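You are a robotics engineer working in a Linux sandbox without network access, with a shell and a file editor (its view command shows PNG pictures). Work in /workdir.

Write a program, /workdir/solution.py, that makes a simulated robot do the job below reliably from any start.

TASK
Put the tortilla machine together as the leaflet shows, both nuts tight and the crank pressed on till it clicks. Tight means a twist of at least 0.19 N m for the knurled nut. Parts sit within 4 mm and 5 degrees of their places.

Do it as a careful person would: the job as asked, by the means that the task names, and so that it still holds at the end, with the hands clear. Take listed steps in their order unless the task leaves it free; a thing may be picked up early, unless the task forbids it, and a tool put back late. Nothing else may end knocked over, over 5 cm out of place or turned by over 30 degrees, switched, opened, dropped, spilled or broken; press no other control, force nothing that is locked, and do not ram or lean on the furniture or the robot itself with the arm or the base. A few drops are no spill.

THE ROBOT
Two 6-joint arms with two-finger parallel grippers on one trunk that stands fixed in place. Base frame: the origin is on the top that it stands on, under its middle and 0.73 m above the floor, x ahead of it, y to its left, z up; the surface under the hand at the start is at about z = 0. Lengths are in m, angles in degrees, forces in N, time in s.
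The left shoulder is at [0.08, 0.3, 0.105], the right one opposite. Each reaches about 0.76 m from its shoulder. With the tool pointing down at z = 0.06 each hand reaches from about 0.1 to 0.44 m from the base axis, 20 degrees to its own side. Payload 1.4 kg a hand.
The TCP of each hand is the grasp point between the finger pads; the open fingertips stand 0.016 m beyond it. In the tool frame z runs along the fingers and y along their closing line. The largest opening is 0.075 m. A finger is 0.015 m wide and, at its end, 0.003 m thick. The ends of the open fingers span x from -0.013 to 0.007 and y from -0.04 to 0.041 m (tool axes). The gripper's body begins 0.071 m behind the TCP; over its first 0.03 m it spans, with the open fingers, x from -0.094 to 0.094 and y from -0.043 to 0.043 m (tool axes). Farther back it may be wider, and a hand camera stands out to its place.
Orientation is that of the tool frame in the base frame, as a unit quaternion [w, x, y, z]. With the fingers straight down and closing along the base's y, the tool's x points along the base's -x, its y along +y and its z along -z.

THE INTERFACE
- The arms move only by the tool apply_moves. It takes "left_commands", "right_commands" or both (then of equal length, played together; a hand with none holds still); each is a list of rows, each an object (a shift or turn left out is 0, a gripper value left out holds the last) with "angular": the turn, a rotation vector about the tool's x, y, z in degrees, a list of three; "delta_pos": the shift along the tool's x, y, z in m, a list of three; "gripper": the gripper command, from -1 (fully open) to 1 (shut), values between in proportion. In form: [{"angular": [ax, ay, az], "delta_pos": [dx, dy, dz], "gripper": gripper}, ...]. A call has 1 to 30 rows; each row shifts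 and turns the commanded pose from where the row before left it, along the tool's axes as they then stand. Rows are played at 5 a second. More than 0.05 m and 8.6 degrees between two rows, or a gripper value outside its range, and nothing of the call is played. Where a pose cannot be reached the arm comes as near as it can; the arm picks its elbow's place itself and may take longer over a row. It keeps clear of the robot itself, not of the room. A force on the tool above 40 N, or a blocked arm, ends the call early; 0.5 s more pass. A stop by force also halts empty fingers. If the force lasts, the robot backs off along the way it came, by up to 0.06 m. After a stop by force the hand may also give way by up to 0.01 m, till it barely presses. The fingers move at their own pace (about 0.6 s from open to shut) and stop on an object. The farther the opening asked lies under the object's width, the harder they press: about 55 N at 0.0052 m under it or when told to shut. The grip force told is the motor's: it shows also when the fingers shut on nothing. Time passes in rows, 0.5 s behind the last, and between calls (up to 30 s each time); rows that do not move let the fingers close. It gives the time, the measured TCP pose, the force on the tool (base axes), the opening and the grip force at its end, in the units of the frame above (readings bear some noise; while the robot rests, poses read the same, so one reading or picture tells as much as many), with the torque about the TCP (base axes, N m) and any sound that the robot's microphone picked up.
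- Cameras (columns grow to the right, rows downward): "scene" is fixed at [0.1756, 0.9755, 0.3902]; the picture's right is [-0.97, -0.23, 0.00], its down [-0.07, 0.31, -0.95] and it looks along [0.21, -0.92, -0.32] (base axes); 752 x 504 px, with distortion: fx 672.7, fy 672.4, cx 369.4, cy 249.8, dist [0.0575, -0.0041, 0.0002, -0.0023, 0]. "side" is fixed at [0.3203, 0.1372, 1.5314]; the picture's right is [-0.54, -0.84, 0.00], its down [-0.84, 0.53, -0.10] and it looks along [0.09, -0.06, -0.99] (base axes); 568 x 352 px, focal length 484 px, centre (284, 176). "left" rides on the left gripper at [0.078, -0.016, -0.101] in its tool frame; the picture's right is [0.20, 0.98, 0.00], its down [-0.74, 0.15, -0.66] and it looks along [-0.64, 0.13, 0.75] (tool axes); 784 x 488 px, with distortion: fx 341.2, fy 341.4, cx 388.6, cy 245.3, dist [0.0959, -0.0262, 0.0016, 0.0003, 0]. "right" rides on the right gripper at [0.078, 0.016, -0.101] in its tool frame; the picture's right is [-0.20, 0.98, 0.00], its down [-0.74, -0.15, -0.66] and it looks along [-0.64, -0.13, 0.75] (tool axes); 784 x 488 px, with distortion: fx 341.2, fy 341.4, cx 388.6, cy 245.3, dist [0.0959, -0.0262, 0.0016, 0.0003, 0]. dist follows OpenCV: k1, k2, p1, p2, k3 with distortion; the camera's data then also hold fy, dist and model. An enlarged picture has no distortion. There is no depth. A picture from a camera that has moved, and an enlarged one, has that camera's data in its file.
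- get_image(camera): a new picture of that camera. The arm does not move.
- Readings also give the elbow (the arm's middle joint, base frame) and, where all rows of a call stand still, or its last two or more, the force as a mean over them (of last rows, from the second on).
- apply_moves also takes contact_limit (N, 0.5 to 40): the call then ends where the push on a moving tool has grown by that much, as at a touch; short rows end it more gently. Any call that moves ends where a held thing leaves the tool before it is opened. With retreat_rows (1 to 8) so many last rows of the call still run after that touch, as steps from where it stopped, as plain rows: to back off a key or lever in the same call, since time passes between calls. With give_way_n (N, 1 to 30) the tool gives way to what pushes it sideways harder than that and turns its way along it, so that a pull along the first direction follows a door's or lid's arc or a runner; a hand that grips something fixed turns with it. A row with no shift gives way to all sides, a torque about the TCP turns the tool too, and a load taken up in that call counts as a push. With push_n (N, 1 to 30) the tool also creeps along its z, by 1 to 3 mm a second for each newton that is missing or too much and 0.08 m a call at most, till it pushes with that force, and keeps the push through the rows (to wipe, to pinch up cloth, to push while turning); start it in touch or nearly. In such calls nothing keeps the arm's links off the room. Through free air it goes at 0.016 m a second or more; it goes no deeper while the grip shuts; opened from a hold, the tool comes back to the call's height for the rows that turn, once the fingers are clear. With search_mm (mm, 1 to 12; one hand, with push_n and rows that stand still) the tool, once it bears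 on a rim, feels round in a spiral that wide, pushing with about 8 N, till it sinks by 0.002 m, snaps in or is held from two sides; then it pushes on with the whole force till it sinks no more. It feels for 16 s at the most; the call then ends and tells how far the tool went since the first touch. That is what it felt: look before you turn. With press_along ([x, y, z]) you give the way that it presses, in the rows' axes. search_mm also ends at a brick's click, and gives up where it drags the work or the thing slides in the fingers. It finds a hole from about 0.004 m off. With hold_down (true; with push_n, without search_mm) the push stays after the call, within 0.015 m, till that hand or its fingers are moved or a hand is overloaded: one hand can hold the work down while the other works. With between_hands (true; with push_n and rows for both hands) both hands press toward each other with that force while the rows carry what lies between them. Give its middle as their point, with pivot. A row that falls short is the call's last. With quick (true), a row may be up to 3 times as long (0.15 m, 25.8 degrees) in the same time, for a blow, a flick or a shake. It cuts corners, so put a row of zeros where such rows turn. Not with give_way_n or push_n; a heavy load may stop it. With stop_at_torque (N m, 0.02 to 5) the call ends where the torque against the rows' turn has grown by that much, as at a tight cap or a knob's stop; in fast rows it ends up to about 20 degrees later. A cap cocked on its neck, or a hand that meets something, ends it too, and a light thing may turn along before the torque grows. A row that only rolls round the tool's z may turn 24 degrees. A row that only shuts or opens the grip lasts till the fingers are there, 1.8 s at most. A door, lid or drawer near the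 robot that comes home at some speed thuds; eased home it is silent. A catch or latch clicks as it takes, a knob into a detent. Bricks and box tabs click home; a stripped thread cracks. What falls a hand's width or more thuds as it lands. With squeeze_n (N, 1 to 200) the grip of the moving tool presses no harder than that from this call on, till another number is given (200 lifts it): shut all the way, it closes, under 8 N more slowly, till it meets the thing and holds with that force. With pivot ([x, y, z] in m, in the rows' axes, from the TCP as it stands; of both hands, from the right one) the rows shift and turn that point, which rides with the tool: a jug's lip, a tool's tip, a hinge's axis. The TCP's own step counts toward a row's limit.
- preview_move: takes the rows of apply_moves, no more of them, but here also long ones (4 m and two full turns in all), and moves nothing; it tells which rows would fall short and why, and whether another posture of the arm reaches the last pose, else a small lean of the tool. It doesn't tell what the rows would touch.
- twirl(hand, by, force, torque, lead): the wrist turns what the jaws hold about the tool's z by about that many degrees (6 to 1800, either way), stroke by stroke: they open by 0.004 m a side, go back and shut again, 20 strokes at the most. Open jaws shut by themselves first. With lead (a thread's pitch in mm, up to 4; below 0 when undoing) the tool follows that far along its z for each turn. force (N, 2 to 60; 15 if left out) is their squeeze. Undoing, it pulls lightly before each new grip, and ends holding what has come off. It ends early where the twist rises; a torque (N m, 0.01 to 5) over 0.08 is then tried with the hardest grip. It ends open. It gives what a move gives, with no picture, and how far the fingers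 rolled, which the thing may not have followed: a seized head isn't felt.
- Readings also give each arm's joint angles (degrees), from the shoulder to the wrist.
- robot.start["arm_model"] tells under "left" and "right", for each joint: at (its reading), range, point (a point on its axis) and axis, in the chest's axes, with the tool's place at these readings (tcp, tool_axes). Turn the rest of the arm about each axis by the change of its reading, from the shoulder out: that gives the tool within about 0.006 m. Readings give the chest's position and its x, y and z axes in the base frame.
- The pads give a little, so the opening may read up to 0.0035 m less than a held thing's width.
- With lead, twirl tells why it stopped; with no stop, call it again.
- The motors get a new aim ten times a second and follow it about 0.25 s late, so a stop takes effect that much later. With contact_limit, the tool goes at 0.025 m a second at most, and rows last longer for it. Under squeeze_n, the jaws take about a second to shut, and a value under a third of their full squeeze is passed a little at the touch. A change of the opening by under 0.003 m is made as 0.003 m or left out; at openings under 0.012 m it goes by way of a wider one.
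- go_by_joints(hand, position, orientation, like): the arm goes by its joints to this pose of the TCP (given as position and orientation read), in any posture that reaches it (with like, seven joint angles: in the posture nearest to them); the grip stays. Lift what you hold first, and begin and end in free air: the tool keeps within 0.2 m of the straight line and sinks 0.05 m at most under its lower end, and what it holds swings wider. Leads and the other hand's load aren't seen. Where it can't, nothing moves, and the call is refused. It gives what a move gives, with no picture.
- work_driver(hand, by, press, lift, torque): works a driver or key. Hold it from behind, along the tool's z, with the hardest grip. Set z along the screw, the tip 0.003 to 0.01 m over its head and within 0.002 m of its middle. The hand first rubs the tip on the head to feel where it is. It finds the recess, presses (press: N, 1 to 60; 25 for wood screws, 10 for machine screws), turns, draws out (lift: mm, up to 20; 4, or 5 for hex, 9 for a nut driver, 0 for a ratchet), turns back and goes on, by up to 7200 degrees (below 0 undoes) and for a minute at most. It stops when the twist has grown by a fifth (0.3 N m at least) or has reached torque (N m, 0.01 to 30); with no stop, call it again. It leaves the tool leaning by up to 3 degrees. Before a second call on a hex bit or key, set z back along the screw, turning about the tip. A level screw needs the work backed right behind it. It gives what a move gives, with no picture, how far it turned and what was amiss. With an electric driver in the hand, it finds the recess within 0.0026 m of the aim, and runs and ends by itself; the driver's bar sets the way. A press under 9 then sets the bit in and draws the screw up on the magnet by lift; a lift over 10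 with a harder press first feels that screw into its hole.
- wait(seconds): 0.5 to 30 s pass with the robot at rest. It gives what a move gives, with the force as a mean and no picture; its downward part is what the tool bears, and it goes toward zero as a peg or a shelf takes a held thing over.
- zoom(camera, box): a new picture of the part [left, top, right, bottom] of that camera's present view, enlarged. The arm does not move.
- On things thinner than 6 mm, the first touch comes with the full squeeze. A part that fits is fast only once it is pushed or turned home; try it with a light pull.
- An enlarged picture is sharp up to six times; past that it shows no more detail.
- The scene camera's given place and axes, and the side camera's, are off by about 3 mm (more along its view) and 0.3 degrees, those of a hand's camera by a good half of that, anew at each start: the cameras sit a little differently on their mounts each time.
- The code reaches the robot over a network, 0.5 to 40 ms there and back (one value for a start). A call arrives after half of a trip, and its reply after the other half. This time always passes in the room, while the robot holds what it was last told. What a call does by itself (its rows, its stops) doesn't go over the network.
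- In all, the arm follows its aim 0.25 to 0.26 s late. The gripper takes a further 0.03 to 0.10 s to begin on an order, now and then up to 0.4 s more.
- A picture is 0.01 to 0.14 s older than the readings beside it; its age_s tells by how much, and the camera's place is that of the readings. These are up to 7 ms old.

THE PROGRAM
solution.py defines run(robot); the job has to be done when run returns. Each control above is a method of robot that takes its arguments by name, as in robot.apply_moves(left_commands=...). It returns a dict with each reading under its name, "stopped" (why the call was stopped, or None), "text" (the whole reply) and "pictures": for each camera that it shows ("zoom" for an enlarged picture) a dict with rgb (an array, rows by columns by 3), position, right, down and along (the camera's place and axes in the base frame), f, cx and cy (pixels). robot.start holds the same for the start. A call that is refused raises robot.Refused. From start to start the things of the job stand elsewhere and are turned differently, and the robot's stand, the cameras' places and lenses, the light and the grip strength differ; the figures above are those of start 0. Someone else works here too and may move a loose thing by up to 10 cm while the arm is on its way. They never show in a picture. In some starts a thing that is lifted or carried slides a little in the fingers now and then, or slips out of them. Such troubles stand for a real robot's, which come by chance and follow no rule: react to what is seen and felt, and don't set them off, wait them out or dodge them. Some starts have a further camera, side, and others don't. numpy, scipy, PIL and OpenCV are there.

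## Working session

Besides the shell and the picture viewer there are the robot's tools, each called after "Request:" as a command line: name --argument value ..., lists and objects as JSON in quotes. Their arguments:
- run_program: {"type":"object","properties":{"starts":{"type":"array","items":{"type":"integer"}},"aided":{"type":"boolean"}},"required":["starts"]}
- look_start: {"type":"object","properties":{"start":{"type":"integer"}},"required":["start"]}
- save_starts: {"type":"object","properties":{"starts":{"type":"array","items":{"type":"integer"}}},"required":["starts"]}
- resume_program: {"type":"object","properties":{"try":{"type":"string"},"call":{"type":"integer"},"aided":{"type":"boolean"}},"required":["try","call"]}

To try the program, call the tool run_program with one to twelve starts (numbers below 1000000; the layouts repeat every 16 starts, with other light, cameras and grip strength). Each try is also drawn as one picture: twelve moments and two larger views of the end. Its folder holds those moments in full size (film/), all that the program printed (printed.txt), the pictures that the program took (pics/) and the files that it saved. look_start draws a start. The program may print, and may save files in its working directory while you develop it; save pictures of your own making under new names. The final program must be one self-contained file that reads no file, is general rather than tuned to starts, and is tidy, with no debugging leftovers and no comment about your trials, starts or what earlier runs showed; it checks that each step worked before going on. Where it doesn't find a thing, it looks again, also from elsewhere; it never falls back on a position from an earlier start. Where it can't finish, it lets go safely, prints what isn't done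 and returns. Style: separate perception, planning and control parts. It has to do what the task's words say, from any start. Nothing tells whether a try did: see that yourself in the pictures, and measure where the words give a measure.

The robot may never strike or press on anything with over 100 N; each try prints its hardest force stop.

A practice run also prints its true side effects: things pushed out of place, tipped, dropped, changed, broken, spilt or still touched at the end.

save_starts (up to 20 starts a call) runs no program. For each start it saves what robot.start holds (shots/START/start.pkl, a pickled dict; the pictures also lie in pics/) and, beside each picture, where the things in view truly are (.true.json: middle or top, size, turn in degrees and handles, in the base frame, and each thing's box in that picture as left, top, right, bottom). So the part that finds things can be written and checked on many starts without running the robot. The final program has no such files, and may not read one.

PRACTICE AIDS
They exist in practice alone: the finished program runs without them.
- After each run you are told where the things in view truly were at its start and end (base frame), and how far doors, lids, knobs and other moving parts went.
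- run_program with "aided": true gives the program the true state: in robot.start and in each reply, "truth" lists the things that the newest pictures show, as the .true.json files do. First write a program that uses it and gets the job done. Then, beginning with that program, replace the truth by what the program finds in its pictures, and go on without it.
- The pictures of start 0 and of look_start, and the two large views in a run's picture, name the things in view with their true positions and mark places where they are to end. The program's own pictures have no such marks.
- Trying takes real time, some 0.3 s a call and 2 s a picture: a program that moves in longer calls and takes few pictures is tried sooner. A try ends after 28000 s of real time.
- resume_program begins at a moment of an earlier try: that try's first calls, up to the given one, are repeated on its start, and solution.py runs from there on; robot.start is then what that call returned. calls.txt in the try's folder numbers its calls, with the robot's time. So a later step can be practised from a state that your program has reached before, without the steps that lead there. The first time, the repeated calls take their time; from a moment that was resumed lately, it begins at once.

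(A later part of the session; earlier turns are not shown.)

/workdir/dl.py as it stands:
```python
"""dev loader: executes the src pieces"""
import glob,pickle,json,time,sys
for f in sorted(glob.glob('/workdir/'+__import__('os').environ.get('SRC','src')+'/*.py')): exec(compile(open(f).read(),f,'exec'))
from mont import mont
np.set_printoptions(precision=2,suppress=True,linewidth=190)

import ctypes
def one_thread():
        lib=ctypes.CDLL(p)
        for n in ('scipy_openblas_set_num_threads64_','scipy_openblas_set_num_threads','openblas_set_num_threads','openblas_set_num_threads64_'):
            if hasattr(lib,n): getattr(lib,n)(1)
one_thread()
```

Request:
run_program --starts '[118,119,120,121,122,123,124,125,126]'

```text
start 118: the program ran to its end; ended at 1119 s after 606 calls; force stops 0; side effects: none; picture: runs/034_start118/film.png
truly, at the start (base frame, m): tortilla machine frame middle [0.325, -0.055, 0.062], turned -90.0 degrees; white roller middle [0.375, 0.253, 0.035], turned -180.0 degrees; blue roller middle [0.295, 0.264, 0.035], turned -180.0 degrees; bearing bar middle [0.44, 0.14, 0.022], turned -90.0 degrees; bearing bar middle [0.463, 0.06, 0.018], turned -37.0 degrees; gear guard middle [0.469, 0.285, 0.058], turned 0.0 degrees; dough hopper middle [0.509, -0.26, 0.033], turned 93.0 degrees; hopper lid middle [0.488, -0.516, 0.025], turned 171.0 degrees; tortilla slide middle [0.353, -0.321, 0.023], turned -82.0 degrees; knurled nut middle [0.428, 0.274, 0.016], turned 168.0 degrees; knurled nut middle [0.289, 0.1, 0.016], turned -90.0 degrees; machine crank middle [0.378, -0.478, 0.018], turned 8.0 degrees; parts board middle [0.38, 0.215, 0.02], turned -90.0 degrees; parts board middle [0.42, -0.388, 0.004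], turned -82.0 degrees; tortilla machine leaflet middle [0.623, 0.184, 0.133], turned -90.0 degrees; glass cloth middle [0.665, -0.292, 0.151], its own corners [[0.763, -0.355, 0.049], [0.587, -0.217, 0.047], [0.576, -0.229, 0.05], [0.745, -0.37, 0.05]], 13% lying open
truly, at the end (base frame, m): tortilla machine frame middle [0.325, -0.055, 0.062], turned -90.0 degrees; white roller middle [0.349, -0.072, 0.08], turned -180.0 degrees; blue roller middle [0.302, -0.063, 0.08], turned -180.0 degrees; bearing bar middle [0.325, -0.136, 0.099], turned -90.0 degrees; bearing bar middle [0.326, 0.001, 0.099], turned 91.0 degrees; gear guard middle [0.325, 0.023, 0.062], turned -90.0 degrees; dough hopper middle [0.325, -0.067, 0.131], turned 90.0 degrees; hopper lid middle [0.325, -0.067, 0.167], turned -90.0 degrees; tortilla slide middle [0.321, -0.068, 0.027], turned -90.0 degrees; knurled nut middle [0.325, 0.001, 0.12], turned 146.0 degrees; knurled nut middle [0.325, -0.135, 0.12], turned -136.0 degrees; machine crank middle [0.348, -0.185, 0.054], turned 180.0 degrees; parts board middle [0.42, -0.388, 0.004], turned -82.0 degrees; parts board middle [0.38, 0.215, 0.02], turned -90.0 degrees; second towel arm middle [0.657, -0.406, 0.28], turned to 77.0 degrees (shut 0.0, open 122.0); pot cloth middle [0.656, -0.534, 0.222], its own corners [[0.739, -0.452, 0.134], [0.563, -0.582, 0.12], [0.57, -0.612, 0.143], [0.751, -0.477, 0.127]], 14% lying open
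truly, parts that move: second towel arm turns from 0 (shut) to 122 (open) degrees: 77 at the start, 77 to 77 on the way, 77 at the end; brown carton back wall turns from 90 (shut) to 0 (open) degrees: 178 at the start, 178 to 178 on the way, 178 at the end; lowest towel arm turns from 0 (shut) to 122 (open) degrees: 42 at the start, 42 to 42 on the way, 42 at the end
bearing bar: the left hand was stopped (stopped in row 6 (left hand): the held thing left the tool; the commanded pose is now the measured one)
The tortilla machine is put together.

start 119: the program ran to its end; ended at 1056 s after 559 calls; force stops 0; side effects: none; picture: runs/034_start119/film.png
truly, at the start (base frame, m): tortilla machine frame middle [0.325, 0.045, 0.062], turned -90.0 degrees; white roller middle [0.375, 0.353, 0.035], turned -180.0 degrees; blue roller middle [0.295, 0.364, 0.035], turned -180.0 degrees; bearing bar middle [0.44, 0.24, 0.022], turned -90.0 degrees; bearing bar middle [0.44, 0.188, 0.022], turned -90.0 degrees; gear guard middle [0.469, 0.385, 0.058], turned 0.0 degrees; dough hopper middle [0.474, -0.188, 0.034], turned -101.0 degrees; hopper lid middle [0.502, -0.361, 0.024], turned -110.0 degrees; tortilla slide middle [0.351, -0.158, 0.023], turned -101.0 degrees; knurled nut middle [0.464, 0.287, 0.016], turned -69.0 degrees; knurled nut middle [0.289, 0.2, 0.016], turned -90.0 degrees; machine crank middle [0.324, -0.314, 0.018], turned -11.0 degrees; parts board middle [0.38, 0.315, 0.02], turned -90.0 degrees; parts board middle [0.393, -0.242, 0.004], turned -101.0 degrees; tortilla machine leaflet middle [0.621, 0.288, 0.133], turned -90.0 degrees; glass cloth middle [0.665, -0.192, 0.151], its own corners [[0.763, -0.255,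 0.049], [0.587, -0.117, 0.047], [0.576, -0.129, 0.05], [0.745, -0.27, 0.05]], 13% lying open
truly, at the end (base frame, m): tortilla machine frame middle [0.325, 0.045, 0.062], turned -90.0 degrees; white roller middle [0.349, 0.028, 0.08], turned -180.0 degrees; blue roller middle [0.302, 0.036, 0.08], turned -180.0 degrees; bearing bar middle [0.326, 0.101, 0.099], turned -89.0 degrees; bearing bar middle [0.325, -0.036, 0.099], turned -90.0 degrees; gear guard middle [0.326, 0.123, 0.062], turned -90.0 degrees; dough hopper middle [0.326, 0.033, 0.131], turned -90.0 degrees; hopper lid middle [0.326, 0.032, 0.168], turned -89.0 degrees; tortilla slide middle [0.321, 0.032, 0.027], turned -90.0 degrees; knurled nut middle [0.325, 0.101, 0.12], turned 106.0 degrees; knurled nut middle [0.325, -0.035, 0.12], turned 0.0 degrees; parts board middle [0.38, 0.315, 0.02], turned -90.0 degrees; parts board middle [0.393, -0.242, 0.004], turned -101.0 degrees; pot cloth middle [0.656, -0.434, 0.222], its own corners [[0.739, -0.352, 0.134], [0.563, -0.482, 0.12], [0.57, -0.512, 0.143], [0.751, -0.377, 0.127]], 14% lying open; tortilla machine leaflet middle [0.621, 0.288, 0.133], turned -90.0 degrees; second towel arm middle [0.657, -0.306, 0.28], turned to 77.0 degrees (shut 0.0, open 122.0)
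truly, parts that move: second towel arm turns from 0 (shut) to 122 (open) degrees: 77 at the start, 77 to 77 on the way, 77 at the end; third towel arm turns from 0 (shut) to 122 (open) degrees: 117 at the start, 117 to 117 on the way, 117 at the end; lowest towel arm turns from 0 (shut) to 122 (open) degrees: 42 at the start, 42 to 42 on the way, 42 at the end
lid: the lid is not where it was
The tortilla machine is put together.

start 120: the program ran to its end; ended at 1024 s after 561 calls; force stops 0; side effects: none; picture: runs/034_start120/film.png
truly, at the start (base frame, m): tortilla machine frame middle [0.325, 0.045, 0.062], turned -90.0 degrees; white roller middle [0.375, 0.353, 0.035], turned -180.0 degrees; blue roller middle [0.295, 0.364, 0.035], turned -180.0 degrees; bearing bar middle [0.44, 0.24, 0.022], turned -90.0 degrees; bearing bar middle [0.44, 0.188, 0.022], turned -90.0 degrees; gear guard middle [0.469, 0.385, 0.058], turned 0.0 degrees; dough hopper middle [0.475, -0.177, 0.034], turned -95.0 degrees; hopper lid middle [0.506, -0.371, 0.025], turned -35.0 degrees; tortilla slide middle [0.349, -0.159, 0.023], turned -95.0 degrees; knurled nut middle [0.345, 0.2, 0.016], turned -90.0 degrees; knurled nut middle [0.289, 0.2, 0.016], turned -90.0 degrees; machine crank middle [0.338, -0.316, 0.018], turned -5.0 degrees; parts board middle [0.38, 0.315, 0.02], turned -90.0 degrees; parts board middle [0.399, -0.239, 0.004], turned -95.0 degrees; tortilla machine leaflet middle [0.625, 0.3, 0.133], turned -90.0 degrees; glass cloth middle [0.665, -0.192, 0.151], its own corners [[0.763, -0.255, 0.049], [0.587, -0.117, 0.047], [0.576, -0.129, 0.05], [0.745, -0.27, 0.05]], 13% lying open
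truly, at the end (base frame, m): tortilla machine frame middle [0.325, 0.045, 0.062], turned -90.0 degrees; white roller middle [0.349, 0.028, 0.08], turned 180.0 degrees; blue roller middle [0.301, 0.036, 0.08], turned -180.0 degrees; bearing bar middle [0.325, -0.034, 0.099], turned -90.0 degrees; bearing bar middle [0.325, 0.101, 0.1], turned -90.0 degrees; gear guard middle [0.325, 0.123, 0.062], turned -90.0 degrees; dough hopper middle [0.326, 0.033, 0.131], turned -90.0 degrees; hopper lid middle [0.326, 0.033, 0.168], turned -90.0 degrees; tortilla slide middle [0.321, 0.032, 0.027], turned -90.0 degrees; knurled nut middle [0.325, -0.035, 0.12], turned -119.0 degrees; knurled nut middle [0.325, 0.101, 0.121], turned -171.0 degrees; machine crank middle [0.348, -0.085, 0.054], turned 180.0 degrees; parts board middle [0.38, 0.315, 0.02], turned -90.0 degrees; parts board middle [0.399, -0.239, 0.004], turned -95.0 degrees; tortilla machine leaflet middle [0.625, 0.3, 0.133], turned -90.0 degrees; pot cloth middle [0.656, -0.434, 0.222], its own corners [[0.739, -0.352, 0.134], [0.563, -0.482, 0.12], [0.57, -0.512, 0.143], [0.751, -0.377, 0.127]], 14% lying open
truly, parts that move: second towel arm turns from 0 (shut) to 122 (open) degrees: 77 at the start, 77 to 77 on the way, 77 at the end; third towel arm turns from 0 (shut) to 122 (open) degrees: 117 at the start, 117 to 117 on the way, 117 at the end; lowest towel arm turns from 0 (shut) to 122 (open) degrees: 42 at the start, 42 to 42 on the way, 42 at the end
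nut: the nut is not where it was
The tortilla machine is put together.

start 121: the program ran to its end; ended at 971 s after 514 calls; force stops 0; side effects: none; picture: runs/034_start121/film.png
truly, at the start (base frame, m): tortilla machine frame middle [0.325, 0.045, 0.062], turned -90.0 degrees; white roller middle [0.375, 0.353, 0.035], turned -180.0 degrees; blue roller middle [0.295, 0.364, 0.035], turned -180.0 degrees; bearing bar middle [0.427, 0.308, 0.022], turned -1.0 degrees; bearing bar middle [0.44, 0.188, 0.022], turned -90.0 degrees; gear guard middle [0.469, 0.385, 0.058], turned 0.0 degrees; dough hopper middle [0.471, -0.13, 0.033], turned 92.0 degrees; hopper lid middle [0.497, -0.362, 0.025], turned 48.0 degrees; tortilla slide middle [0.332, -0.172, 0.023], turned -92.0 degrees; knurled nut middle [0.469, 0.279, 0.016], turned 105.0 degrees; knurled nut middle [0.289, 0.2, 0.016], turned -90.0 degrees; machine crank middle [0.329, -0.33, 0.018], turned -2.0 degrees; parts board middle [0.38, 0.315, 0.02], turned -90.0 degrees; parts board middle [0.386, -0.249, 0.004], turned -92.0 degrees; tortilla machine leaflet middle [0.621, 0.279, 0.133], turned -91.0 degrees; glass cloth middle [0.665, -0.192, 0.151], its own corners [[0.763, -0.255, 0.049], [0.587, -0.117, 0.047], [0.576, -0.129, 0.05], [0.745, -0.27, 0.05]], 13% lying open
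truly, at the end (base frame, m): tortilla machine frame middle [0.325, 0.045, 0.062], turned -90.0 degrees; white roller middle [0.349, 0.028, 0.08], turned -180.0 degrees; blue roller middle [0.302, 0.038, 0.08], turned -180.0 degrees; bearing bar middle [0.325, 0.101, 0.099], turned 90.0 degrees; bearing bar middle [0.325, -0.036, 0.099], turned -90.0 degrees; gear guard middle [0.325, 0.122, 0.061], turned -90.0 degrees; dough hopper middle [0.326, 0.033, 0.131], turned 90.0 degrees; hopper lid middle [0.327, 0.033, 0.168], turned 90.0 degrees; tortilla slide middle [0.321, 0.032, 0.027], turned -90.0 degrees; knurled nut middle [0.325, 0.101, 0.12], turned -119.0 degrees; parts board middle [0.38, 0.315, 0.02], turned -90.0 degrees; parts board middle [0.386, -0.249, 0.004], turned -92.0 degrees; tortilla machine leaflet middle [0.621, 0.279, 0.133], turned -91.0 degrees; pot cloth middle [0.656, -0.434, 0.222], its own corners [[0.739, -0.352, 0.134], [0.563, -0.482, 0.12], [0.57, -0.512, 0.143], [0.751, -0.377, 0.127]], 14% lying open; second towel arm middle [0.657, -0.306, 0.28], turned to 77.0 degrees (shut 0.0, open 122.0); third towel arm middle [0.685, -0.413, 0.31], turned to 117.0 degrees (shut 0.0, open 122.0)
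truly, parts that move: second towel arm turns from 0 (shut) to 122 (open) degrees: 77 at the start, 77 to 77 on the way, 77 at the end; lowest towel arm turns from 0 (shut) to 122 (open) degrees: 42 at the start, 42 to 42 on the way, 42 at the end; third towel arm turns from 0 (shut) to 122 (open) degrees: 117 at the start, 117 to 117 on the way, 117 at the end
hopper: the right hand was stopped (stopped in row 7 (right hand): the held thing left the tool; the commanded pose is now the measured one)
slide: the right hand was stopped (stopped in row 4 (right hand): the held thing left the tool; the commanded pose is now the measured one)
The tortilla machine is put together.

start 122: the program ran to its end; ended at 906 s after 505 calls; force stops 0; side effects: none; picture: runs/034_start122/film.png
truly, at the start (base frame, m): tortilla machine frame middle [0.325, 0.045, 0.062], turned -90.0 degrees; white roller middle [0.375, 0.353, 0.035], turned -180.0 degrees; blue roller middle [0.295, 0.364, 0.035], turned -180.0 degrees; bearing bar middle [0.44, 0.24, 0.022], turned -90.0 degrees; bearing bar middle [0.44, 0.188, 0.022], turned -90.0 degrees; gear guard middle [0.469, 0.385, 0.058], turned 0.0 degrees; dough hopper middle [0.475, -0.2, 0.034], turned -101.0 degrees; hopper lid middle [0.488, -0.421, 0.025], turned 137.0 degrees; tortilla slide middle [0.351, -0.17, 0.023], turned -101.0 degrees; knurled nut middle [0.456, 0.287, 0.016], turned 112.0 degrees; knurled nut middle [0.157, 0.163, 0.008], turned -97.0 degrees; machine crank middle [0.325, -0.325, 0.018], turned -11.0 degrees; parts board middle [0.38, 0.315, 0.02], turned -90.0 degrees; parts board middle [0.393, -0.254, 0.004], turned -101.0 degrees; tortilla machine leaflet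 middle [0.618, 0.294, 0.133], turned -90.0 degrees; glass cloth middle [0.665, -0.192, 0.151], its own corners [[0.763, -0.255, 0.049], [0.587, -0.117, 0.047], [0.576, -0.129, 0.05], [0.745, -0.27, 0.05]], 13% lying open
truly, at the end (base frame, m): tortilla machine frame middle [0.325, 0.045, 0.062], turned -90.0 degrees; white roller middle [0.349, 0.028, 0.08], turned 180.0 degrees; blue roller middle [0.301, 0.037, 0.08], turned 180.0 degrees; bearing bar middle [0.325, -0.036, 0.1], turned -90.0 degrees; bearing bar middle [0.325, 0.102, 0.099], turned -90.0 degrees; gear guard middle [0.325, 0.124, 0.062], turned -90.0 degrees; dough hopper middle [0.325, 0.033, 0.131], turned -90.0 degrees; hopper lid middle [0.326, 0.032, 0.168], turned -90.0 degrees; tortilla slide middle [0.321, 0.032, 0.027], turned -90.0 degrees; knurled nut middle [0.325, 0.101, 0.12], turned -92.0 degrees; knurled nut middle [0.325, -0.035, 0.121], turned 89.0 degrees; machine crank middle [0.347, -0.085, 0.054], turned 180.0 degrees; parts board middle [0.38, 0.315, 0.02], turned -90.0 degrees; parts board middle [0.393, -0.254, 0.004], turned -101.0 degrees; tortilla machine leaflet middle [0.618, 0.294, 0.133], turned -90.0 degrees; pot cloth middle [0.656, -0.434, 0.222], its own corners [[0.739, -0.352, 0.134], [0.563, -0.482, 0.12], [0.57, -0.512, 0.143], [0.751, -0.377, 0.127]], 14% lying open
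truly, parts that move: second towel arm turns from 0 (shut) to 122 (open) degrees: 77 at the start, 77 to 77 on the way, 77 at the end; lowest towel arm turns from 0 (shut) to 122 (open) degrees: 42 at the start, 42 to 42 on the way, 42 at the end
The tortilla machine is put together.

start 123: the program ran to its end; ended at 1048 s after 565 calls; force stops 0; side effects: none; picture: runs/034_start123/film.png
truly, at the start (base frame, m): tortilla machine frame middle [0.325, 0.145, 0.062], turned -90.0 degrees; white roller middle [0.375, 0.453, 0.035], turned -180.0 degrees; blue roller middle [0.295, 0.464, 0.035], turned -180.0 degrees; bearing bar middle [0.44, 0.34, 0.022], turned -90.0 degrees; bearing bar middle [0.418, 0.282, 0.022], turned 60.0 degrees; gear guard middle [0.469, 0.485, 0.058], turned 0.0 degrees; dough hopper middle [0.483, -0.015, 0.031], turned -114.0 degrees; hopper lid middle [0.458, -0.304, 0.025], turned 176.0 degrees; tortilla slide middle [0.323, -0.1, 0.023], turned -90.0 degrees; knurled nut middle [0.345, 0.3, 0.016], turned -90.0 degrees; knurled nut middle [0.289, 0.3, 0.016], turned -90.0 degrees; machine crank middle [0.326, -0.258, 0.018], turned 0.0 degrees; parts board middle [0.38, 0.415, 0.02], turned -90.0 degrees; parts board middle [0.38, -0.175, 0.004], turned -90.0 degrees; tortilla machine leaflet middle [0.619, 0.388, 0.133], turned -90.0 degrees; pot cloth middle [0.656, -0.334, 0.222], its own corners [[0.739, -0.252, 0.134], [0.563, -0.382, 0.12], [0.57, -0.412, 0.143], [0.751, -0.277, 0.127]], 14% lying open
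truly, at the end (base frame, m): tortilla machine frame middle [0.325, 0.145, 0.062], turned -90.0 degrees; white roller middle [0.349, 0.124, 0.08], turned 180.0 degrees; blue roller middle [0.302, 0.137, 0.08], turned 180.0 degrees; bearing bar middle [0.326, 0.065, 0.1], turned -90.0 degrees; bearing bar middle [0.325, 0.201, 0.099], turned 91.0 degrees; gear guard middle [0.325, 0.223, 0.062], turned -90.0 degrees; dough hopper middle [0.325, 0.133, 0.132], turned -90.0 degrees; hopper lid middle [0.325, 0.132, 0.168], turned -90.0 degrees; tortilla slide middle [0.321, 0.132, 0.027], turned -90.0 degrees; knurled nut middle [0.325, 0.065, 0.121], turned 104.0 degrees; knurled nut middle [0.325, 0.201, 0.12], turned 58.0 degrees; machine crank middle [0.347, 0.012, 0.054], turned 180.0 degrees; parts board middle [0.38, 0.415, 0.02], turned -90.0 degrees; parts board middle [0.38, -0.175, 0.004], turned -90.0 degrees; tortilla machine leaflet middle [0.619, 0.388, 0.133], turned -90.0 degrees; pot cloth middle [0.656, -0.334, 0.222], its own corners [[0.739, -0.252, 0.134], [0.563, -0.382, 0.12], [0.57, -0.412, 0.143], [0.751, -0.277, 0.127]], 14% lying open
truly, parts that move: second towel arm turns from 0 (shut) to 122 (open) degrees: 77 at the start, 77 to 77 on the way, 77 at the end; lowest towel arm turns from 0 (shut) to 122 (open) degrees: 42 at the start, 42 to 42 on the way, 42 at the end
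The tortilla machine is put together.

start 124: the program ran to its end; ended at 993 s after 561 calls; force stops 0; side effects: none; picture: runs/034_start124/film.png
truly, at the start (base frame, m): tortilla machine frame middle [0.325, 0.145, 0.062], turned -90.0 degrees; white roller middle [0.375, 0.453, 0.035], turned -180.0 degrees; blue roller middle [0.295, 0.464, 0.035], turned -180.0 degrees; bearing bar middle [0.44, 0.34, 0.022], turned -90.0 degrees; bearing bar middle [0.44, 0.288, 0.022], turned -90.0 degrees; gear guard middle [0.469, 0.485, 0.058], turned 0.0 degrees; dough hopper middle [0.476, -0.136, 0.034], turned -92.0 degrees; hopper lid middle [0.438, -0.308, 0.025], turned -96.0 degrees; tortilla slide middle [0.349, -0.125, 0.023], turned -92.0 degrees; knurled nut middle [0.427, 0.387, 0.016], turned 108.0 degrees; knurled nut middle [0.289, 0.3, 0.016], turned -90.0 degrees; machine crank middle [0.348, -0.284, 0.018], turned -2.0 degrees; parts board middle [0.404, -0.202, 0.004], turned -92.0 degrees; parts board middle [0.38, 0.415, 0.02], turned -90.0 degrees; tortilla machine leaflet middle [0.623, 0.414, 0.133], turned -89.0 degrees; pot cloth middle [0.656, -0.334, 0.222], its own corners [[0.739, -0.252, 0.134], [0.563, -0.382, 0.12], [0.57, -0.412, 0.143], [0.751, -0.277, 0.127]], 14% lying open
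truly, at the end (base frame, m): tortilla machine frame middle [0.325, 0.145, 0.062], turned -90.0 degrees; white roller middle [0.349, 0.128, 0.08], turned -180.0 degrees; blue roller middle [0.301, 0.137, 0.08], turned -180.0 degrees; bearing bar middle [0.325, 0.065, 0.099], turned -90.0 degrees; bearing bar middle [0.325, 0.202, 0.099], turned -90.0 degrees; gear guard middle [0.325, 0.222, 0.061], turned -90.0 degrees; dough hopper middle [0.326, 0.134, 0.131], turned -90.0 degrees; hopper lid middle [0.327, 0.134, 0.167], turned -90.0 degrees; tortilla slide middle [0.321, 0.132, 0.027], turned -90.0 degrees; knurled nut middle [0.325, 0.065, 0.12], turned -102.0 degrees; knurled nut middle [0.325, 0.201, 0.12], turned 49.0 degrees; machine crank middle [0.347, 0.015, 0.054], turned 180.0 degrees; parts board middle [0.38, 0.415, 0.02], turned -90.0 degrees; parts board middle [0.404, -0.202, 0.004], turned -92.0 degrees; tortilla machine leaflet middle [0.623, 0.414, 0.133], turned -89.0 degrees; pot cloth middle [0.656, -0.334, 0.222], its own corners [[0.739, -0.252, 0.134], [0.563, -0.382, 0.12], [0.57, -0.412, 0.143], [0.751, -0.277, 0.127]], 14% lying open
truly, parts that move: second towel arm turns from 0 (shut) to 122 (open) degrees: 77 at the start, 77 to 77 on the way, 77 at the end; third towel arm turns from 0 (shut) to 122 (open) degrees: 117 at the start, 117 to 117 on the way, 117 at the end; lowest towel arm turns from 0 (shut) to 122 (open) degrees: 42 at the start, 42 to 42 on the way, 42 at the end
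The tortilla machine is put together.

start 125: the program ran to its end; ended at 1081 s after 584 calls; force stops 0; side effects: none; picture: runs/034_start125/film.png
truly, at the start (base frame, m): tortilla machine frame middle [0.325, 0.045, 0.062], turned -90.0 degrees; white roller middle [0.375, 0.353, 0.035], turned -180.0 degrees; blue roller middle [0.295, 0.364, 0.035], turned -180.0 degrees; bearing bar middle [0.44, 0.24, 0.022], turned -90.0 degrees; bearing bar middle [0.434, 0.314, 0.022], turned 1.0 degrees; gear guard middle [0.469, 0.385, 0.058], turned 0.0 degrees; dough hopper middle [0.483, -0.208, 0.034], turned -93.0 degrees; hopper lid middle [0.509, -0.354, 0.025], turned -99.0 degrees; tortilla slide middle [0.356, -0.193, 0.023], turned -93.0 degrees; knurled nut middle [0.488, 0.306, 0.016], turned 176.0 degrees; knurled nut middle [0.221, 0.301, 0.008], turned -158.0 degrees; machine crank middle [0.35, -0.351, 0.018], turned -3.0 degrees; parts board middle [0.38, 0.315, 0.02], turned -90.0 degrees; parts board middle [0.409, -0.272, 0.004], turned -93.0 degrees; tortilla machine leaflet middle [0.625, 0.3, 0.133], turned -90.0 degrees; glass cloth middle [0.665, -0.192, 0.151], its own corners [[0.763, -0.255, 0.049], [0.587, -0.117, 0.047], [0.576, -0.129, 0.05], [0.745, -0.27, 0.05]], 13% lying open
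truly, at the end (base frame, m): tortilla machine frame middle [0.325, 0.045, 0.062], turned -90.0 degrees; white roller middle [0.349, 0.028, 0.08], turned -180.0 degrees; blue roller middle [0.301, 0.036, 0.08], turned 180.0 degrees; bearing bar middle [0.325, -0.035, 0.1], turned -90.0 degrees; bearing bar middle [0.325, 0.102, 0.1], turned -91.0 degrees; gear guard middle [0.324, 0.122, 0.061], turned -90.0 degrees; dough hopper middle [0.325, 0.034, 0.132], turned -90.0 degrees; hopper lid middle [0.325, 0.035, 0.168], turned -90.0 degrees; tortilla slide middle [0.321, 0.032, 0.027], turned -90.0 degrees; knurled nut middle [0.325, 0.101, 0.12], turned 131.0 degrees; knurled nut middle [0.325, -0.035, 0.12], turned 12.0 degrees; machine crank middle [0.348, -0.085, 0.054], turned 180.0 degrees; parts board middle [0.38, 0.315, 0.02], turned -90.0 degrees; parts board middle [0.409, -0.272, 0.004], turned -93.0 degrees; tortilla machine leaflet middle [0.625, 0.3, 0.133], turned -90.0 degrees; pot cloth middle [0.656, -0.434, 0.222], its own corners [[0.739, -0.352, 0.134], [0.563, -0.482, 0.12], [0.57, -0.512, 0.143], [0.751, -0.377, 0.127]], 14% lying open
truly, parts that move: second towel arm turns from 0 (shut) to 122 (open) degrees: 77 at the start, 77 to 77 on the way, 77 at the end; lowest towel arm turns from 0 (shut) to 122 (open) degrees: 42 at the start, 42 to 42 on the way, 42 at the end; third towel arm turns from 0 (shut) to 122 (open) degrees: 117 at the start, 117 to 117 on the way, 117 at the end
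hopper: a pose is out of reach
hopper: the right hand was stopped (stopped in row 24 (right hand): the arm was blocked; the commanded pose is now the measured one)
The tortilla machine is put together.

start 126: the program ran to its end; ended at 1001 s after 528 calls; force stops 0; side effects: none; picture: runs/034_start126/film.png
truly, at the start (base frame, m): tortilla machine frame middle [0.325, -0.055, 0.062], turned -90.0 degrees; white roller middle [0.375, 0.253, 0.035], turned -180.0 degrees; blue roller middle [0.295, 0.264, 0.035], turned -180.0 degrees; bearing bar middle [0.44, 0.14, 0.022], turned -90.0 degrees; bearing bar middle [0.44, 0.088, 0.022], turned -90.0 degrees; gear guard middle [0.469, 0.285, 0.058], turned 0.0 degrees; dough hopper middle [0.467, -0.298, 0.033], turned -120.0 degrees; hopper lid middle [0.472, -0.505, 0.025], turned -83.0 degrees; tortilla slide middle [0.317, -0.356, 0.023], turned -83.0 degrees; knurled nut middle [0.446, 0.198, 0.016], turned -121.0 degrees; knurled nut middle [0.289, 0.1, 0.016], turned -90.0 degrees; machine crank middle [0.34, -0.513, 0.018], turned 7.0 degrees; parts board middle [0.38, 0.215, 0.02], turned -90.0 degrees; parts board middle [0.383, -0.424, 0.004], turned -83.0 degrees; tortilla machine leaflet middle [0.62, 0.156, 0.133], turned -91.0 degrees; glass cloth middle [0.665, -0.292, 0.151], its own corners [[0.763, -0.355, 0.049], [0.587, -0.217, 0.047], [0.576, -0.229, 0.05], [0.745, -0.37, 0.05]], 13% lying open
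truly, at the end (base frame, m): tortilla machine frame middle [0.325, -0.055, 0.062], turned -90.0 degrees; white roller middle [0.349, -0.072, 0.08], turned 180.0 degrees; blue roller middle [0.302, -0.065, 0.08], turned 180.0 degrees; bearing bar middle [0.326, 0.001, 0.099], turned -90.0 degrees; bearing bar middle [0.325, -0.135, 0.099], turned -90.0 degrees; gear guard middle [0.326, 0.023, 0.062], turned -90.0 degrees; dough hopper middle [0.326, -0.068, 0.131], turned -90.0 degrees; hopper lid middle [0.327, -0.067, 0.168], turned 90.0 degrees; tortilla slide middle [0.321, -0.067, 0.027], turned -90.0 degrees; knurled nut middle [0.325, 0.001, 0.12], turned 51.0 degrees; knurled nut middle [0.325, -0.135, 0.12], turned -119.0 degrees; machine crank middle [0.347, -0.185, 0.054], turned 180.0 degrees; parts board middle [0.383, -0.423, 0.004], turned -83.0 degrees; parts board middle [0.381, 0.215, 0.02], turned -90.0 degrees; second towel arm middle [0.657, -0.406, 0.28], turned to 77.0 degrees (shut 0.0, open 122.0); pot cloth middle [0.656, -0.534, 0.222], its own corners [[0.739, -0.452, 0.134], [0.563, -0.582, 0.12], [0.57, -0.612, 0.143], [0.751, -0.477, 0.127]], 14% lying open
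truly, parts that move: second towel arm turns from 0 (shut) to 122 (open) degrees: 77 at the start, 77 to 77 on the way, 77 at the end; lowest towel arm turns from 0 (shut) to 122 (open) degrees: 42 at the start, 42 to 42 on the way, 42 at the end; third towel arm turns from 0 (shut) to 122 (open) degrees: 117 at the start, 117 to 117 on the way, 117 at the end
The tortilla machine is put together.
```

```bash
cd /workdir && ls runs/034_start119 runs/034_start119/film && cmp solution.py sol_built_034.py && for s in 118 119 120 121 122 123 124 125 126; do echo $s $(grep -c -i "snap" runs/034_start$s/calls.txt); done; tail -5 runs/034_start119/calls.txt | cut -c1-300
```

```text
runs/034_start119:
calls.txt
film
film.png
pics
printed.txt
solution.py

runs/034_start119/film:
00_0s.png
01_27s.png
02_101s.png
03_129s.png
04_191s.png
05_240s.png
06_340s.png
07_423s.png
08_591s.png
09_735s.png
10_969s.png
11_1056s.png
118 0
119 0
120 0
121 0
122 0
123 0
124 0
125 0
126 0
555 1045.6 s apply_moves
556 1049.7 s apply_moves
557 1049.7 s get_image
558 1051.5 s apply_moves
559 1055.5 s apply_moves
```

View /workdir/runs/034_start119/film.png

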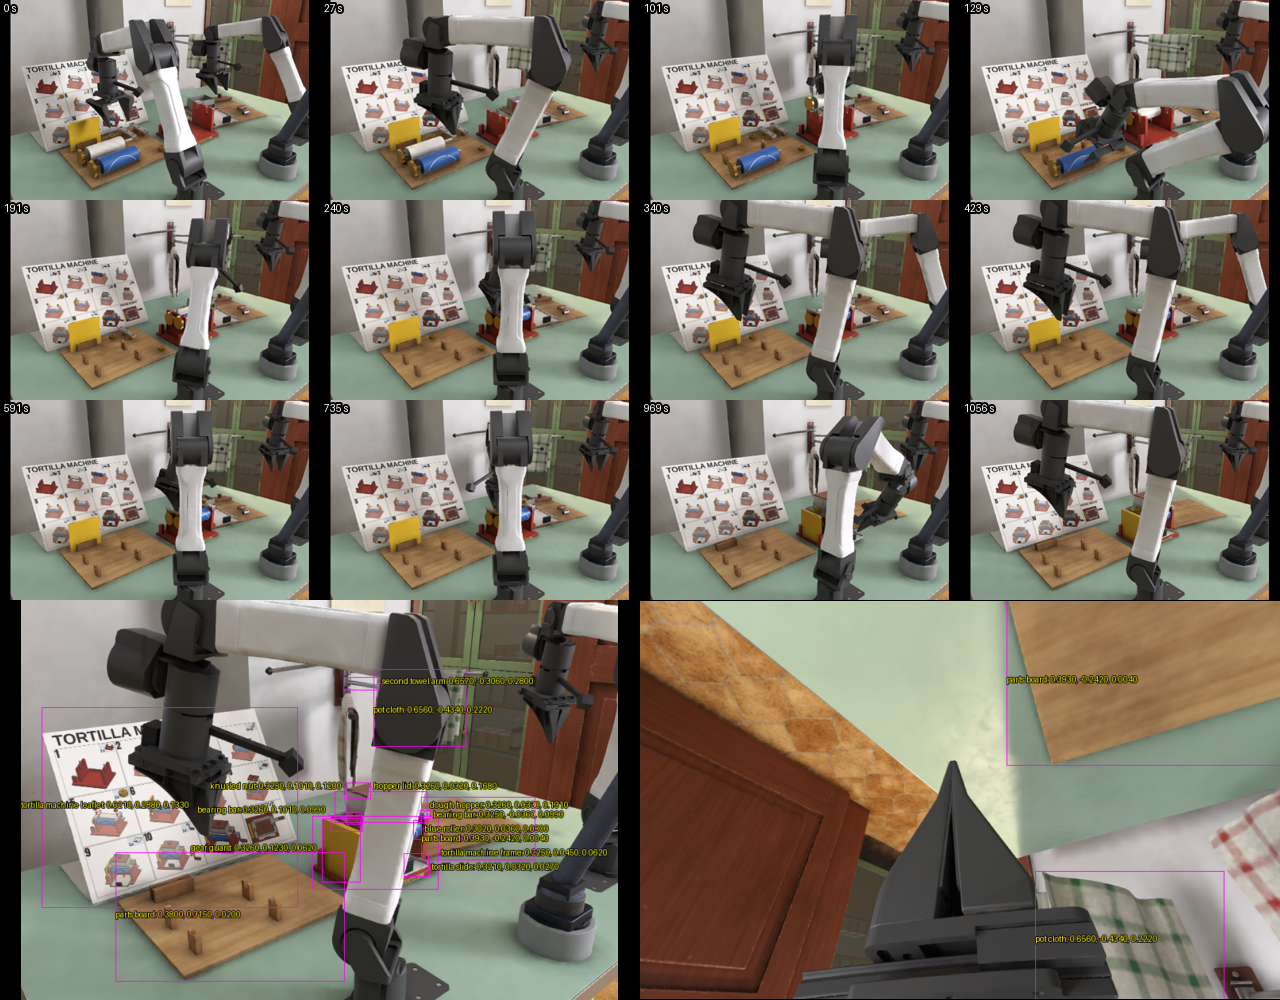

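```bash
cd /workdir && ls runs/034_start119/pics | tail -6 && cat > endviews.py <<'E'
import sys,glob,cv2,numpy as np
runs=sorted(glob.glob('runs/%s*'%sys.argv[1])); cam=sys.argv[2]
tiles=[]
for r in runs:
    f=sorted(glob.glob(r+'/pics/*_%s.png'%cam))
    if not f: continue
    im=cv2.imread(f[-1]); im=cv2.resize(im,(588,366),interpolation=cv2.INTER_AREA)
    cv2.putText(im,r.split('start')[-1]+' '+f[-1].split('/')[-1],(5,20),0,0.6,(0,0,255),2); tiles.append(im)
while len(tiles)%3: tiles.append(np.zeros_like(tiles[0]))
cv2.imwrite('v/end_%s.jpg'%cam,np.vstack([np.hstack(tiles[i:i+3]) for i in range(0,len(tiles),3)]),[1,90])
E
python endviews.py 034 right; python endviews.py 034 left
```

```text
601_right.json
601_right.png
604_left.json
604_left.png
607_right.json
607_right.png
```

View /workdir/v/end_right.jpg

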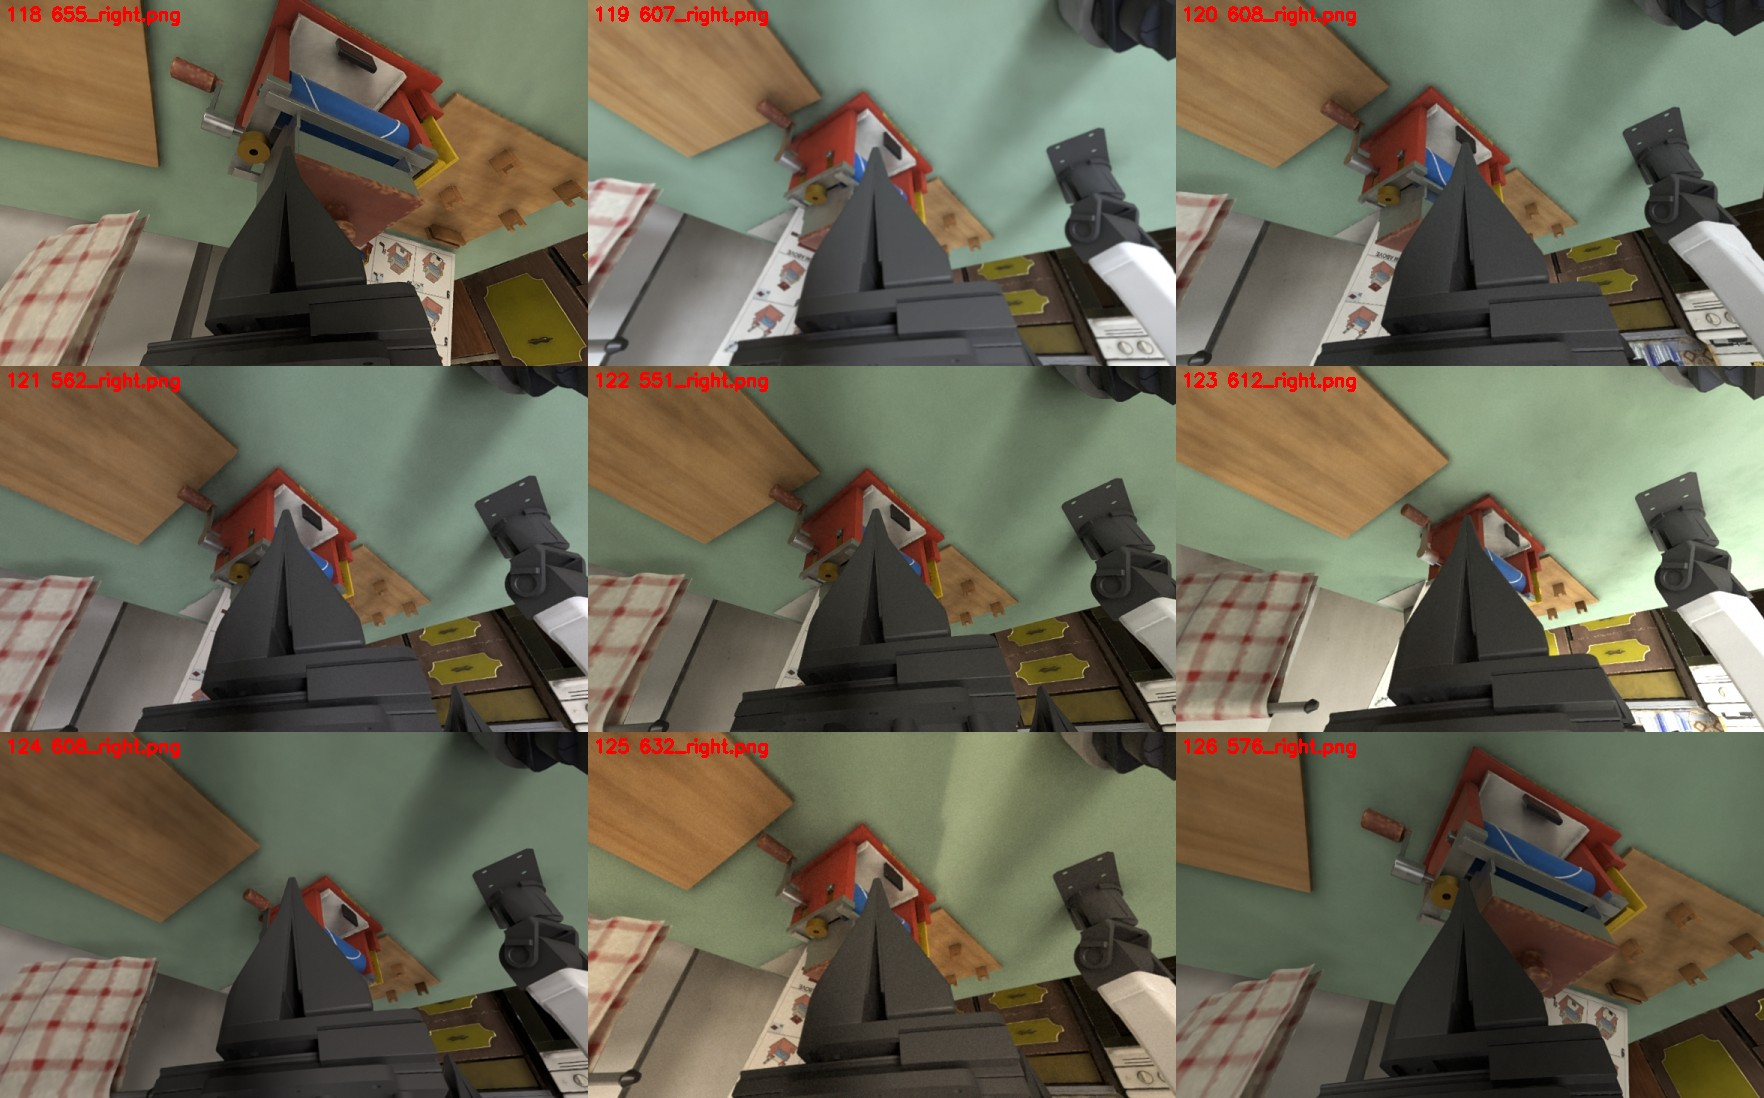

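```bash
cd /workdir && cat devrun.py | head -150; cat runs/034_start125/printed.txt; ls runs/034_start125/film
```

```text
"""dev harness: logging, overlays, checkpoints"""
import os,io,traceback
from devtools import *
import dl
KINDS={('K',n):k for n,k in vars(dl).items() if isinstance(k,Kind)}
class Pk(pickle.Pickler):
    def persistent_id(s,o):
        if isinstance(o,Kind): return [n for n,k in KINDS.items() if k is o][0] if o in KINDS.values() else ('S',o.name)
        if isinstance(o,Proxy): return ('R','')
class Un(pickle.Unpickler):
    def persistent_load(s,p):
        p=tuple(p)
        return s.robot if p[0]=='R' else KINDS[p] if p[0]=='K' else [k for k in STORED.values() if k.name==p[1]][0]
class Proxy:
    def __init__(s,r): s.r=r; s.n=0; s.start=r.start; s.Refused=r.Refused; s.t=0; s.truth=None
    def __getattr__(s,name):
        f=getattr(s.r,name)
        def g(**k):
            s.n+=1; rep=f(**k); s.t=rep.get('t',s.t)
            if name=='apply_moves':
                with open('moves.pkl','ab') as fh: pickle.dump((s.n,k,{a:b for a,b in rep.items() if a not in('pictures','truth')},[t.kind.name for t in CUR['job'].world.things if isinstance(t.parent,Tool)]),fh)
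            if rep.get('truth') and name in('get_image',): s.truth=rep['truth']
            if any(w in rep.get('text','').lower() for w in('click','sound','thud','crack','hear')): log('SOUND',[l for l in rep['text'].split('\n') if any(w in l.lower() for w in('click','sound','thud','crack','hear'))])
            if s.t>CUR.get('limit',3000): raise SystemError('time limit')
            if rep.get('stopped'): log('STOP',name,rep['stopped'])
            for key in rep:
                if key not in SEEN and not key.startswith(('left_','right_','left j','right j')): log('KEY',key,rep[key])
            return rep
        return g
CUR={}; SEEN={'stops so far','taken','t','pictures','text','stopped','truth','chest position','chest axes'}
def log(*a):
    r=CUR.get('r'); line='[%d %.0fs] '%(r.n,r.t) if r else ''
    with open('log.txt','a') as f: print(line+' '.join(map(str,a)),file=f)
def mm(T): t=to_twist(T); return '(%.1f %.1f %.1f|%.1f %.1f %.1f)'%(*t[:3]*1e3,*np.degrees(t[3:]))
def sig(C): d=np.sqrt(np.diag(C)); return 's(%.1f %.1f %.1f|%.1f %.1f %.1f)'%(*d[:3]*1e3,*np.degrees(d[3:]))
def wrap(cls,name,before=None,after=None):
    f=getattr(cls,name)
    def g(s,*a,**k):
        if before: before(s,*a,**k)
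        out=f(s,*a,**k)
        if after: after(s,out,*a,**k)
        return out
    setattr(cls,name,g)
def after_track_all(s,out,hand,view,sought=None,slack=None):
    if 'r' not in CUR: return
    r=CUR['r']
    if r.n!=CUR.get('lastpic'):
        CUR['lastpic']=r.n; os.makedirs('ov',exist_ok=True); cv2.imwrite('ov/%04d.jpg'%r.n,world_overlay(s.world,hand,view),[1,88])
    if sought is not None:
        w=s.world; fr=w.all(FRAME)[0]
        log(' look',hand[0],sought.kind.name,'merit %.2f'%out.merit,'' if out.taken else 'NOT TAKEN','moved',mm(inverse(CUR['before'])@w.between(fr,sought)[0]),'at',mm(w.between(fr,sought)[0]),sig(w.doubt(fr,sought)),CUR.get('fm',''))
def before_track_all(s,hand,view,sought=None,slack=None):
    CUR['fm']=-1
    if sought is not None: CUR['before']=s.world.between(s.world.all(FRAME)[0],sought)[0]
def after_track(s,out,hand,view,thing,slack=None,loose=None):
    CUR['last']=out
def after_anchor(s,out,*a): CUR['fm']='-' if out is None else '%s %.2f/%.0f'%(out.kind.name[:4],CUR['last'].merit,CUR['last'].length)
wrap(Sight,'anchor',None,after_anchor)
wrap(Sight,'track_all',before_track_all,after_track_all); wrap(Sight,'track',None,after_track)
wrap(Hands,'set_fingers',None,lambda s,out,hand,o,**k:log(' fingers',hand[0],'%.1f -> %.1f'%(o*1e3,out*1e3),'F',s.reply[hand+'_gripper_force']))
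def force(s,hand): return np.round(s.hands.reply.get(hand+'_contact_force'),0)
wrap(Worker,'lower',None,lambda s,out,thing,seat,grasp,a,b:log(' lower %.1f->%.1f: %.1f'%(a*1e3,b*1e3,out*1e3),force(s,grasp.hand)))
wrap(Worker,'wiggle',None,lambda s,out,thing,seat,grasp,h:log(' wiggle',out))
def after_approach(s,g,thing,seat,grips=None,choose=None):
    if g is None: log('approach: no grasp'); return
    log('approach',seat.name,g.hand,'c%.1f rel%.1f w%.1f'%(g.cost,g.release*1e3,g.grip.width*1e3),mm(g.grip.place),'' if g.meeting is None else 'MEETING '+mm(g.meeting))
wrap(Worker,'approach',None,after_approach)
wrap(Job,'attempt',None,lambda s,out,seat:(log('DONE' if seat.done else 'FAILED',seat.name,mm(seat.part.place) if seat.part else ''),save(s,seat.name)))
wrap(Worker,'sweep',lambda s,*a:log('sweep',[k.name for k in s.sight.missing()]),lambda s,out,*a:log('swept; missing',[k.name for k in s.sight.missing()]))
wrap(Worker,'search',lambda s,near,*a:log('search',np.round(near*1e3),[k.name for k in s.sight.missing()]),lambda s,out,near,*a:log('searched; missing',[k.name for k in s.sight.missing()]))
wrap(Worker,'press',None,lambda s,out,thing,seat,grasp:log(' pressed',mm(s.world.between(s.frame,thing)[0])))
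wrap(Job,'screw_down',None,lambda s,out,seat,bar,**k:log('screwed',[mm(b.lie()) for b in s.seats[2:4]]))
_mf=dl.misfit
def _misfit(*a):
    out=_mf(*a); log(' misfit %.2f'%(out*1e3)); return out
dl.misfit=_misfit
wrap(Worker,'look_again',lambda s,t:log('look again',t.kind.name))
wrap(Job,'slacken',None,lambda s,out,seat:log('slackened'))
wrap(Job,'inspect',None,lambda s,out:[log(' final',seat.name,seat.done,mm(inverse(seat.home)@seat.lie())) for seat in s.seats])
def after_survey(job,out):
    s=int(os.getcwd().split('start')[-1].split('_')[0])%16
    fy=[t for t in truth_list(s) if 'frame' in t['name']][0]['centre'][1]; log('survey',compare(job.world,truth_list(s)),'rack',None if job.world.rack is None else ((job.world.rack[:2,3]-[0.819,fy-0.365])*1e3).round()); save(job,'survey')
wrap(Worker,'survey',None,after_survey)
wrap(Job,'straighten',lambda s,seat,aside:log('straighten from',mm(seat.lie()),'to %.1f'%(aside*1e3)),lambda s,out,seat,aside:log('straightened',mm(seat.lie())))
wrap(Worker,'post_lookout',None,lambda s,out,hand,thing:log(' lookout',out,np.round(s.world.tools[hand].q)))
def after_send(s,out,hand,rows,**k):
    if k.get('quick'): log(' stroke',len(rows),s.reply[hand+'_contact_force'],s.reply[hand+'_wrist_torque'],'%.1f'%(s.reply[hand+'_opening']*1e3),'lag',mm(inverse(forward(hand,s.wish[hand]))@forward(hand,s.world.tools[hand].q)))
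wrap(Hands,'send',None,after_send)
import builtins
dl.print=lambda *a:(log('PRINT',*a),builtins.print(*a))
def save(job,tag):
    r=CUR['r']; os.makedirs('st',exist_ok=True); rep=job.hands.reply; job.hands.reply={k:v for k,v in rep.items() if k!='pictures'}
    with open('st/%d.pkl'%r.n,'wb') as f: Pk(f).dump(job)
    import resource; log('== checkpoint',tag,'cpu %.0f'%time.process_time(),'mem %.0f'%(resource.getrusage(0).ru_maxrss/1e3))
def load(path,robot):
    with open(path,'rb') as f: u=Un(f); u.robot=robot; job=u.load()
    vars(job.sight).setdefault('mirages',[]); vars(job.sight).setdefault('last_seen',{}); return job
def begin(robot,resume=None):
    r=Proxy(robot); CUR['r']=r
    if resume:
        job=load('/workdir/runs/%s/st/%d.pkl'%resume,r); r.n=resume[1]
        fresh=leaflet()
        for a,b in zip(fresh,job.seats): a.part=b.part; a.done=b.done; a.tries=getattr(b,'tries',0)
        job.seats=fresh; job.unseen=getattr(job,'unseen',None)
    else: job=Job(r)
    CUR['job']=job; return job
def guarded(f):
    def run(robot):
        try: f(robot)
        except Exception: log(traceback.format_exc())
    return run
def true(*names):
    log('   TRUE',[(t['name'].split()[-1],np.round(np.array(t['centre'])*1e3).astype(int).tolist(),t.get('yaw'),t.get('tilt')) for t in CUR['r'].truth or [] if any(n in t['name'] for n in names)])
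hopper: a pose is out of reach
hopper: the right hand was stopped (stopped in row 24 (right hand): the arm was blocked; the commanded pose is now the measured one)
The tortilla machine is put together.
00_0s.png
01_27s.png
02_100s.png
03_133s.png
04_195s.png
05_251s.png
06_354s.png
07_445s.png
08_614s.png
09_763s.png
10_991s.png
11_1081s.png
```

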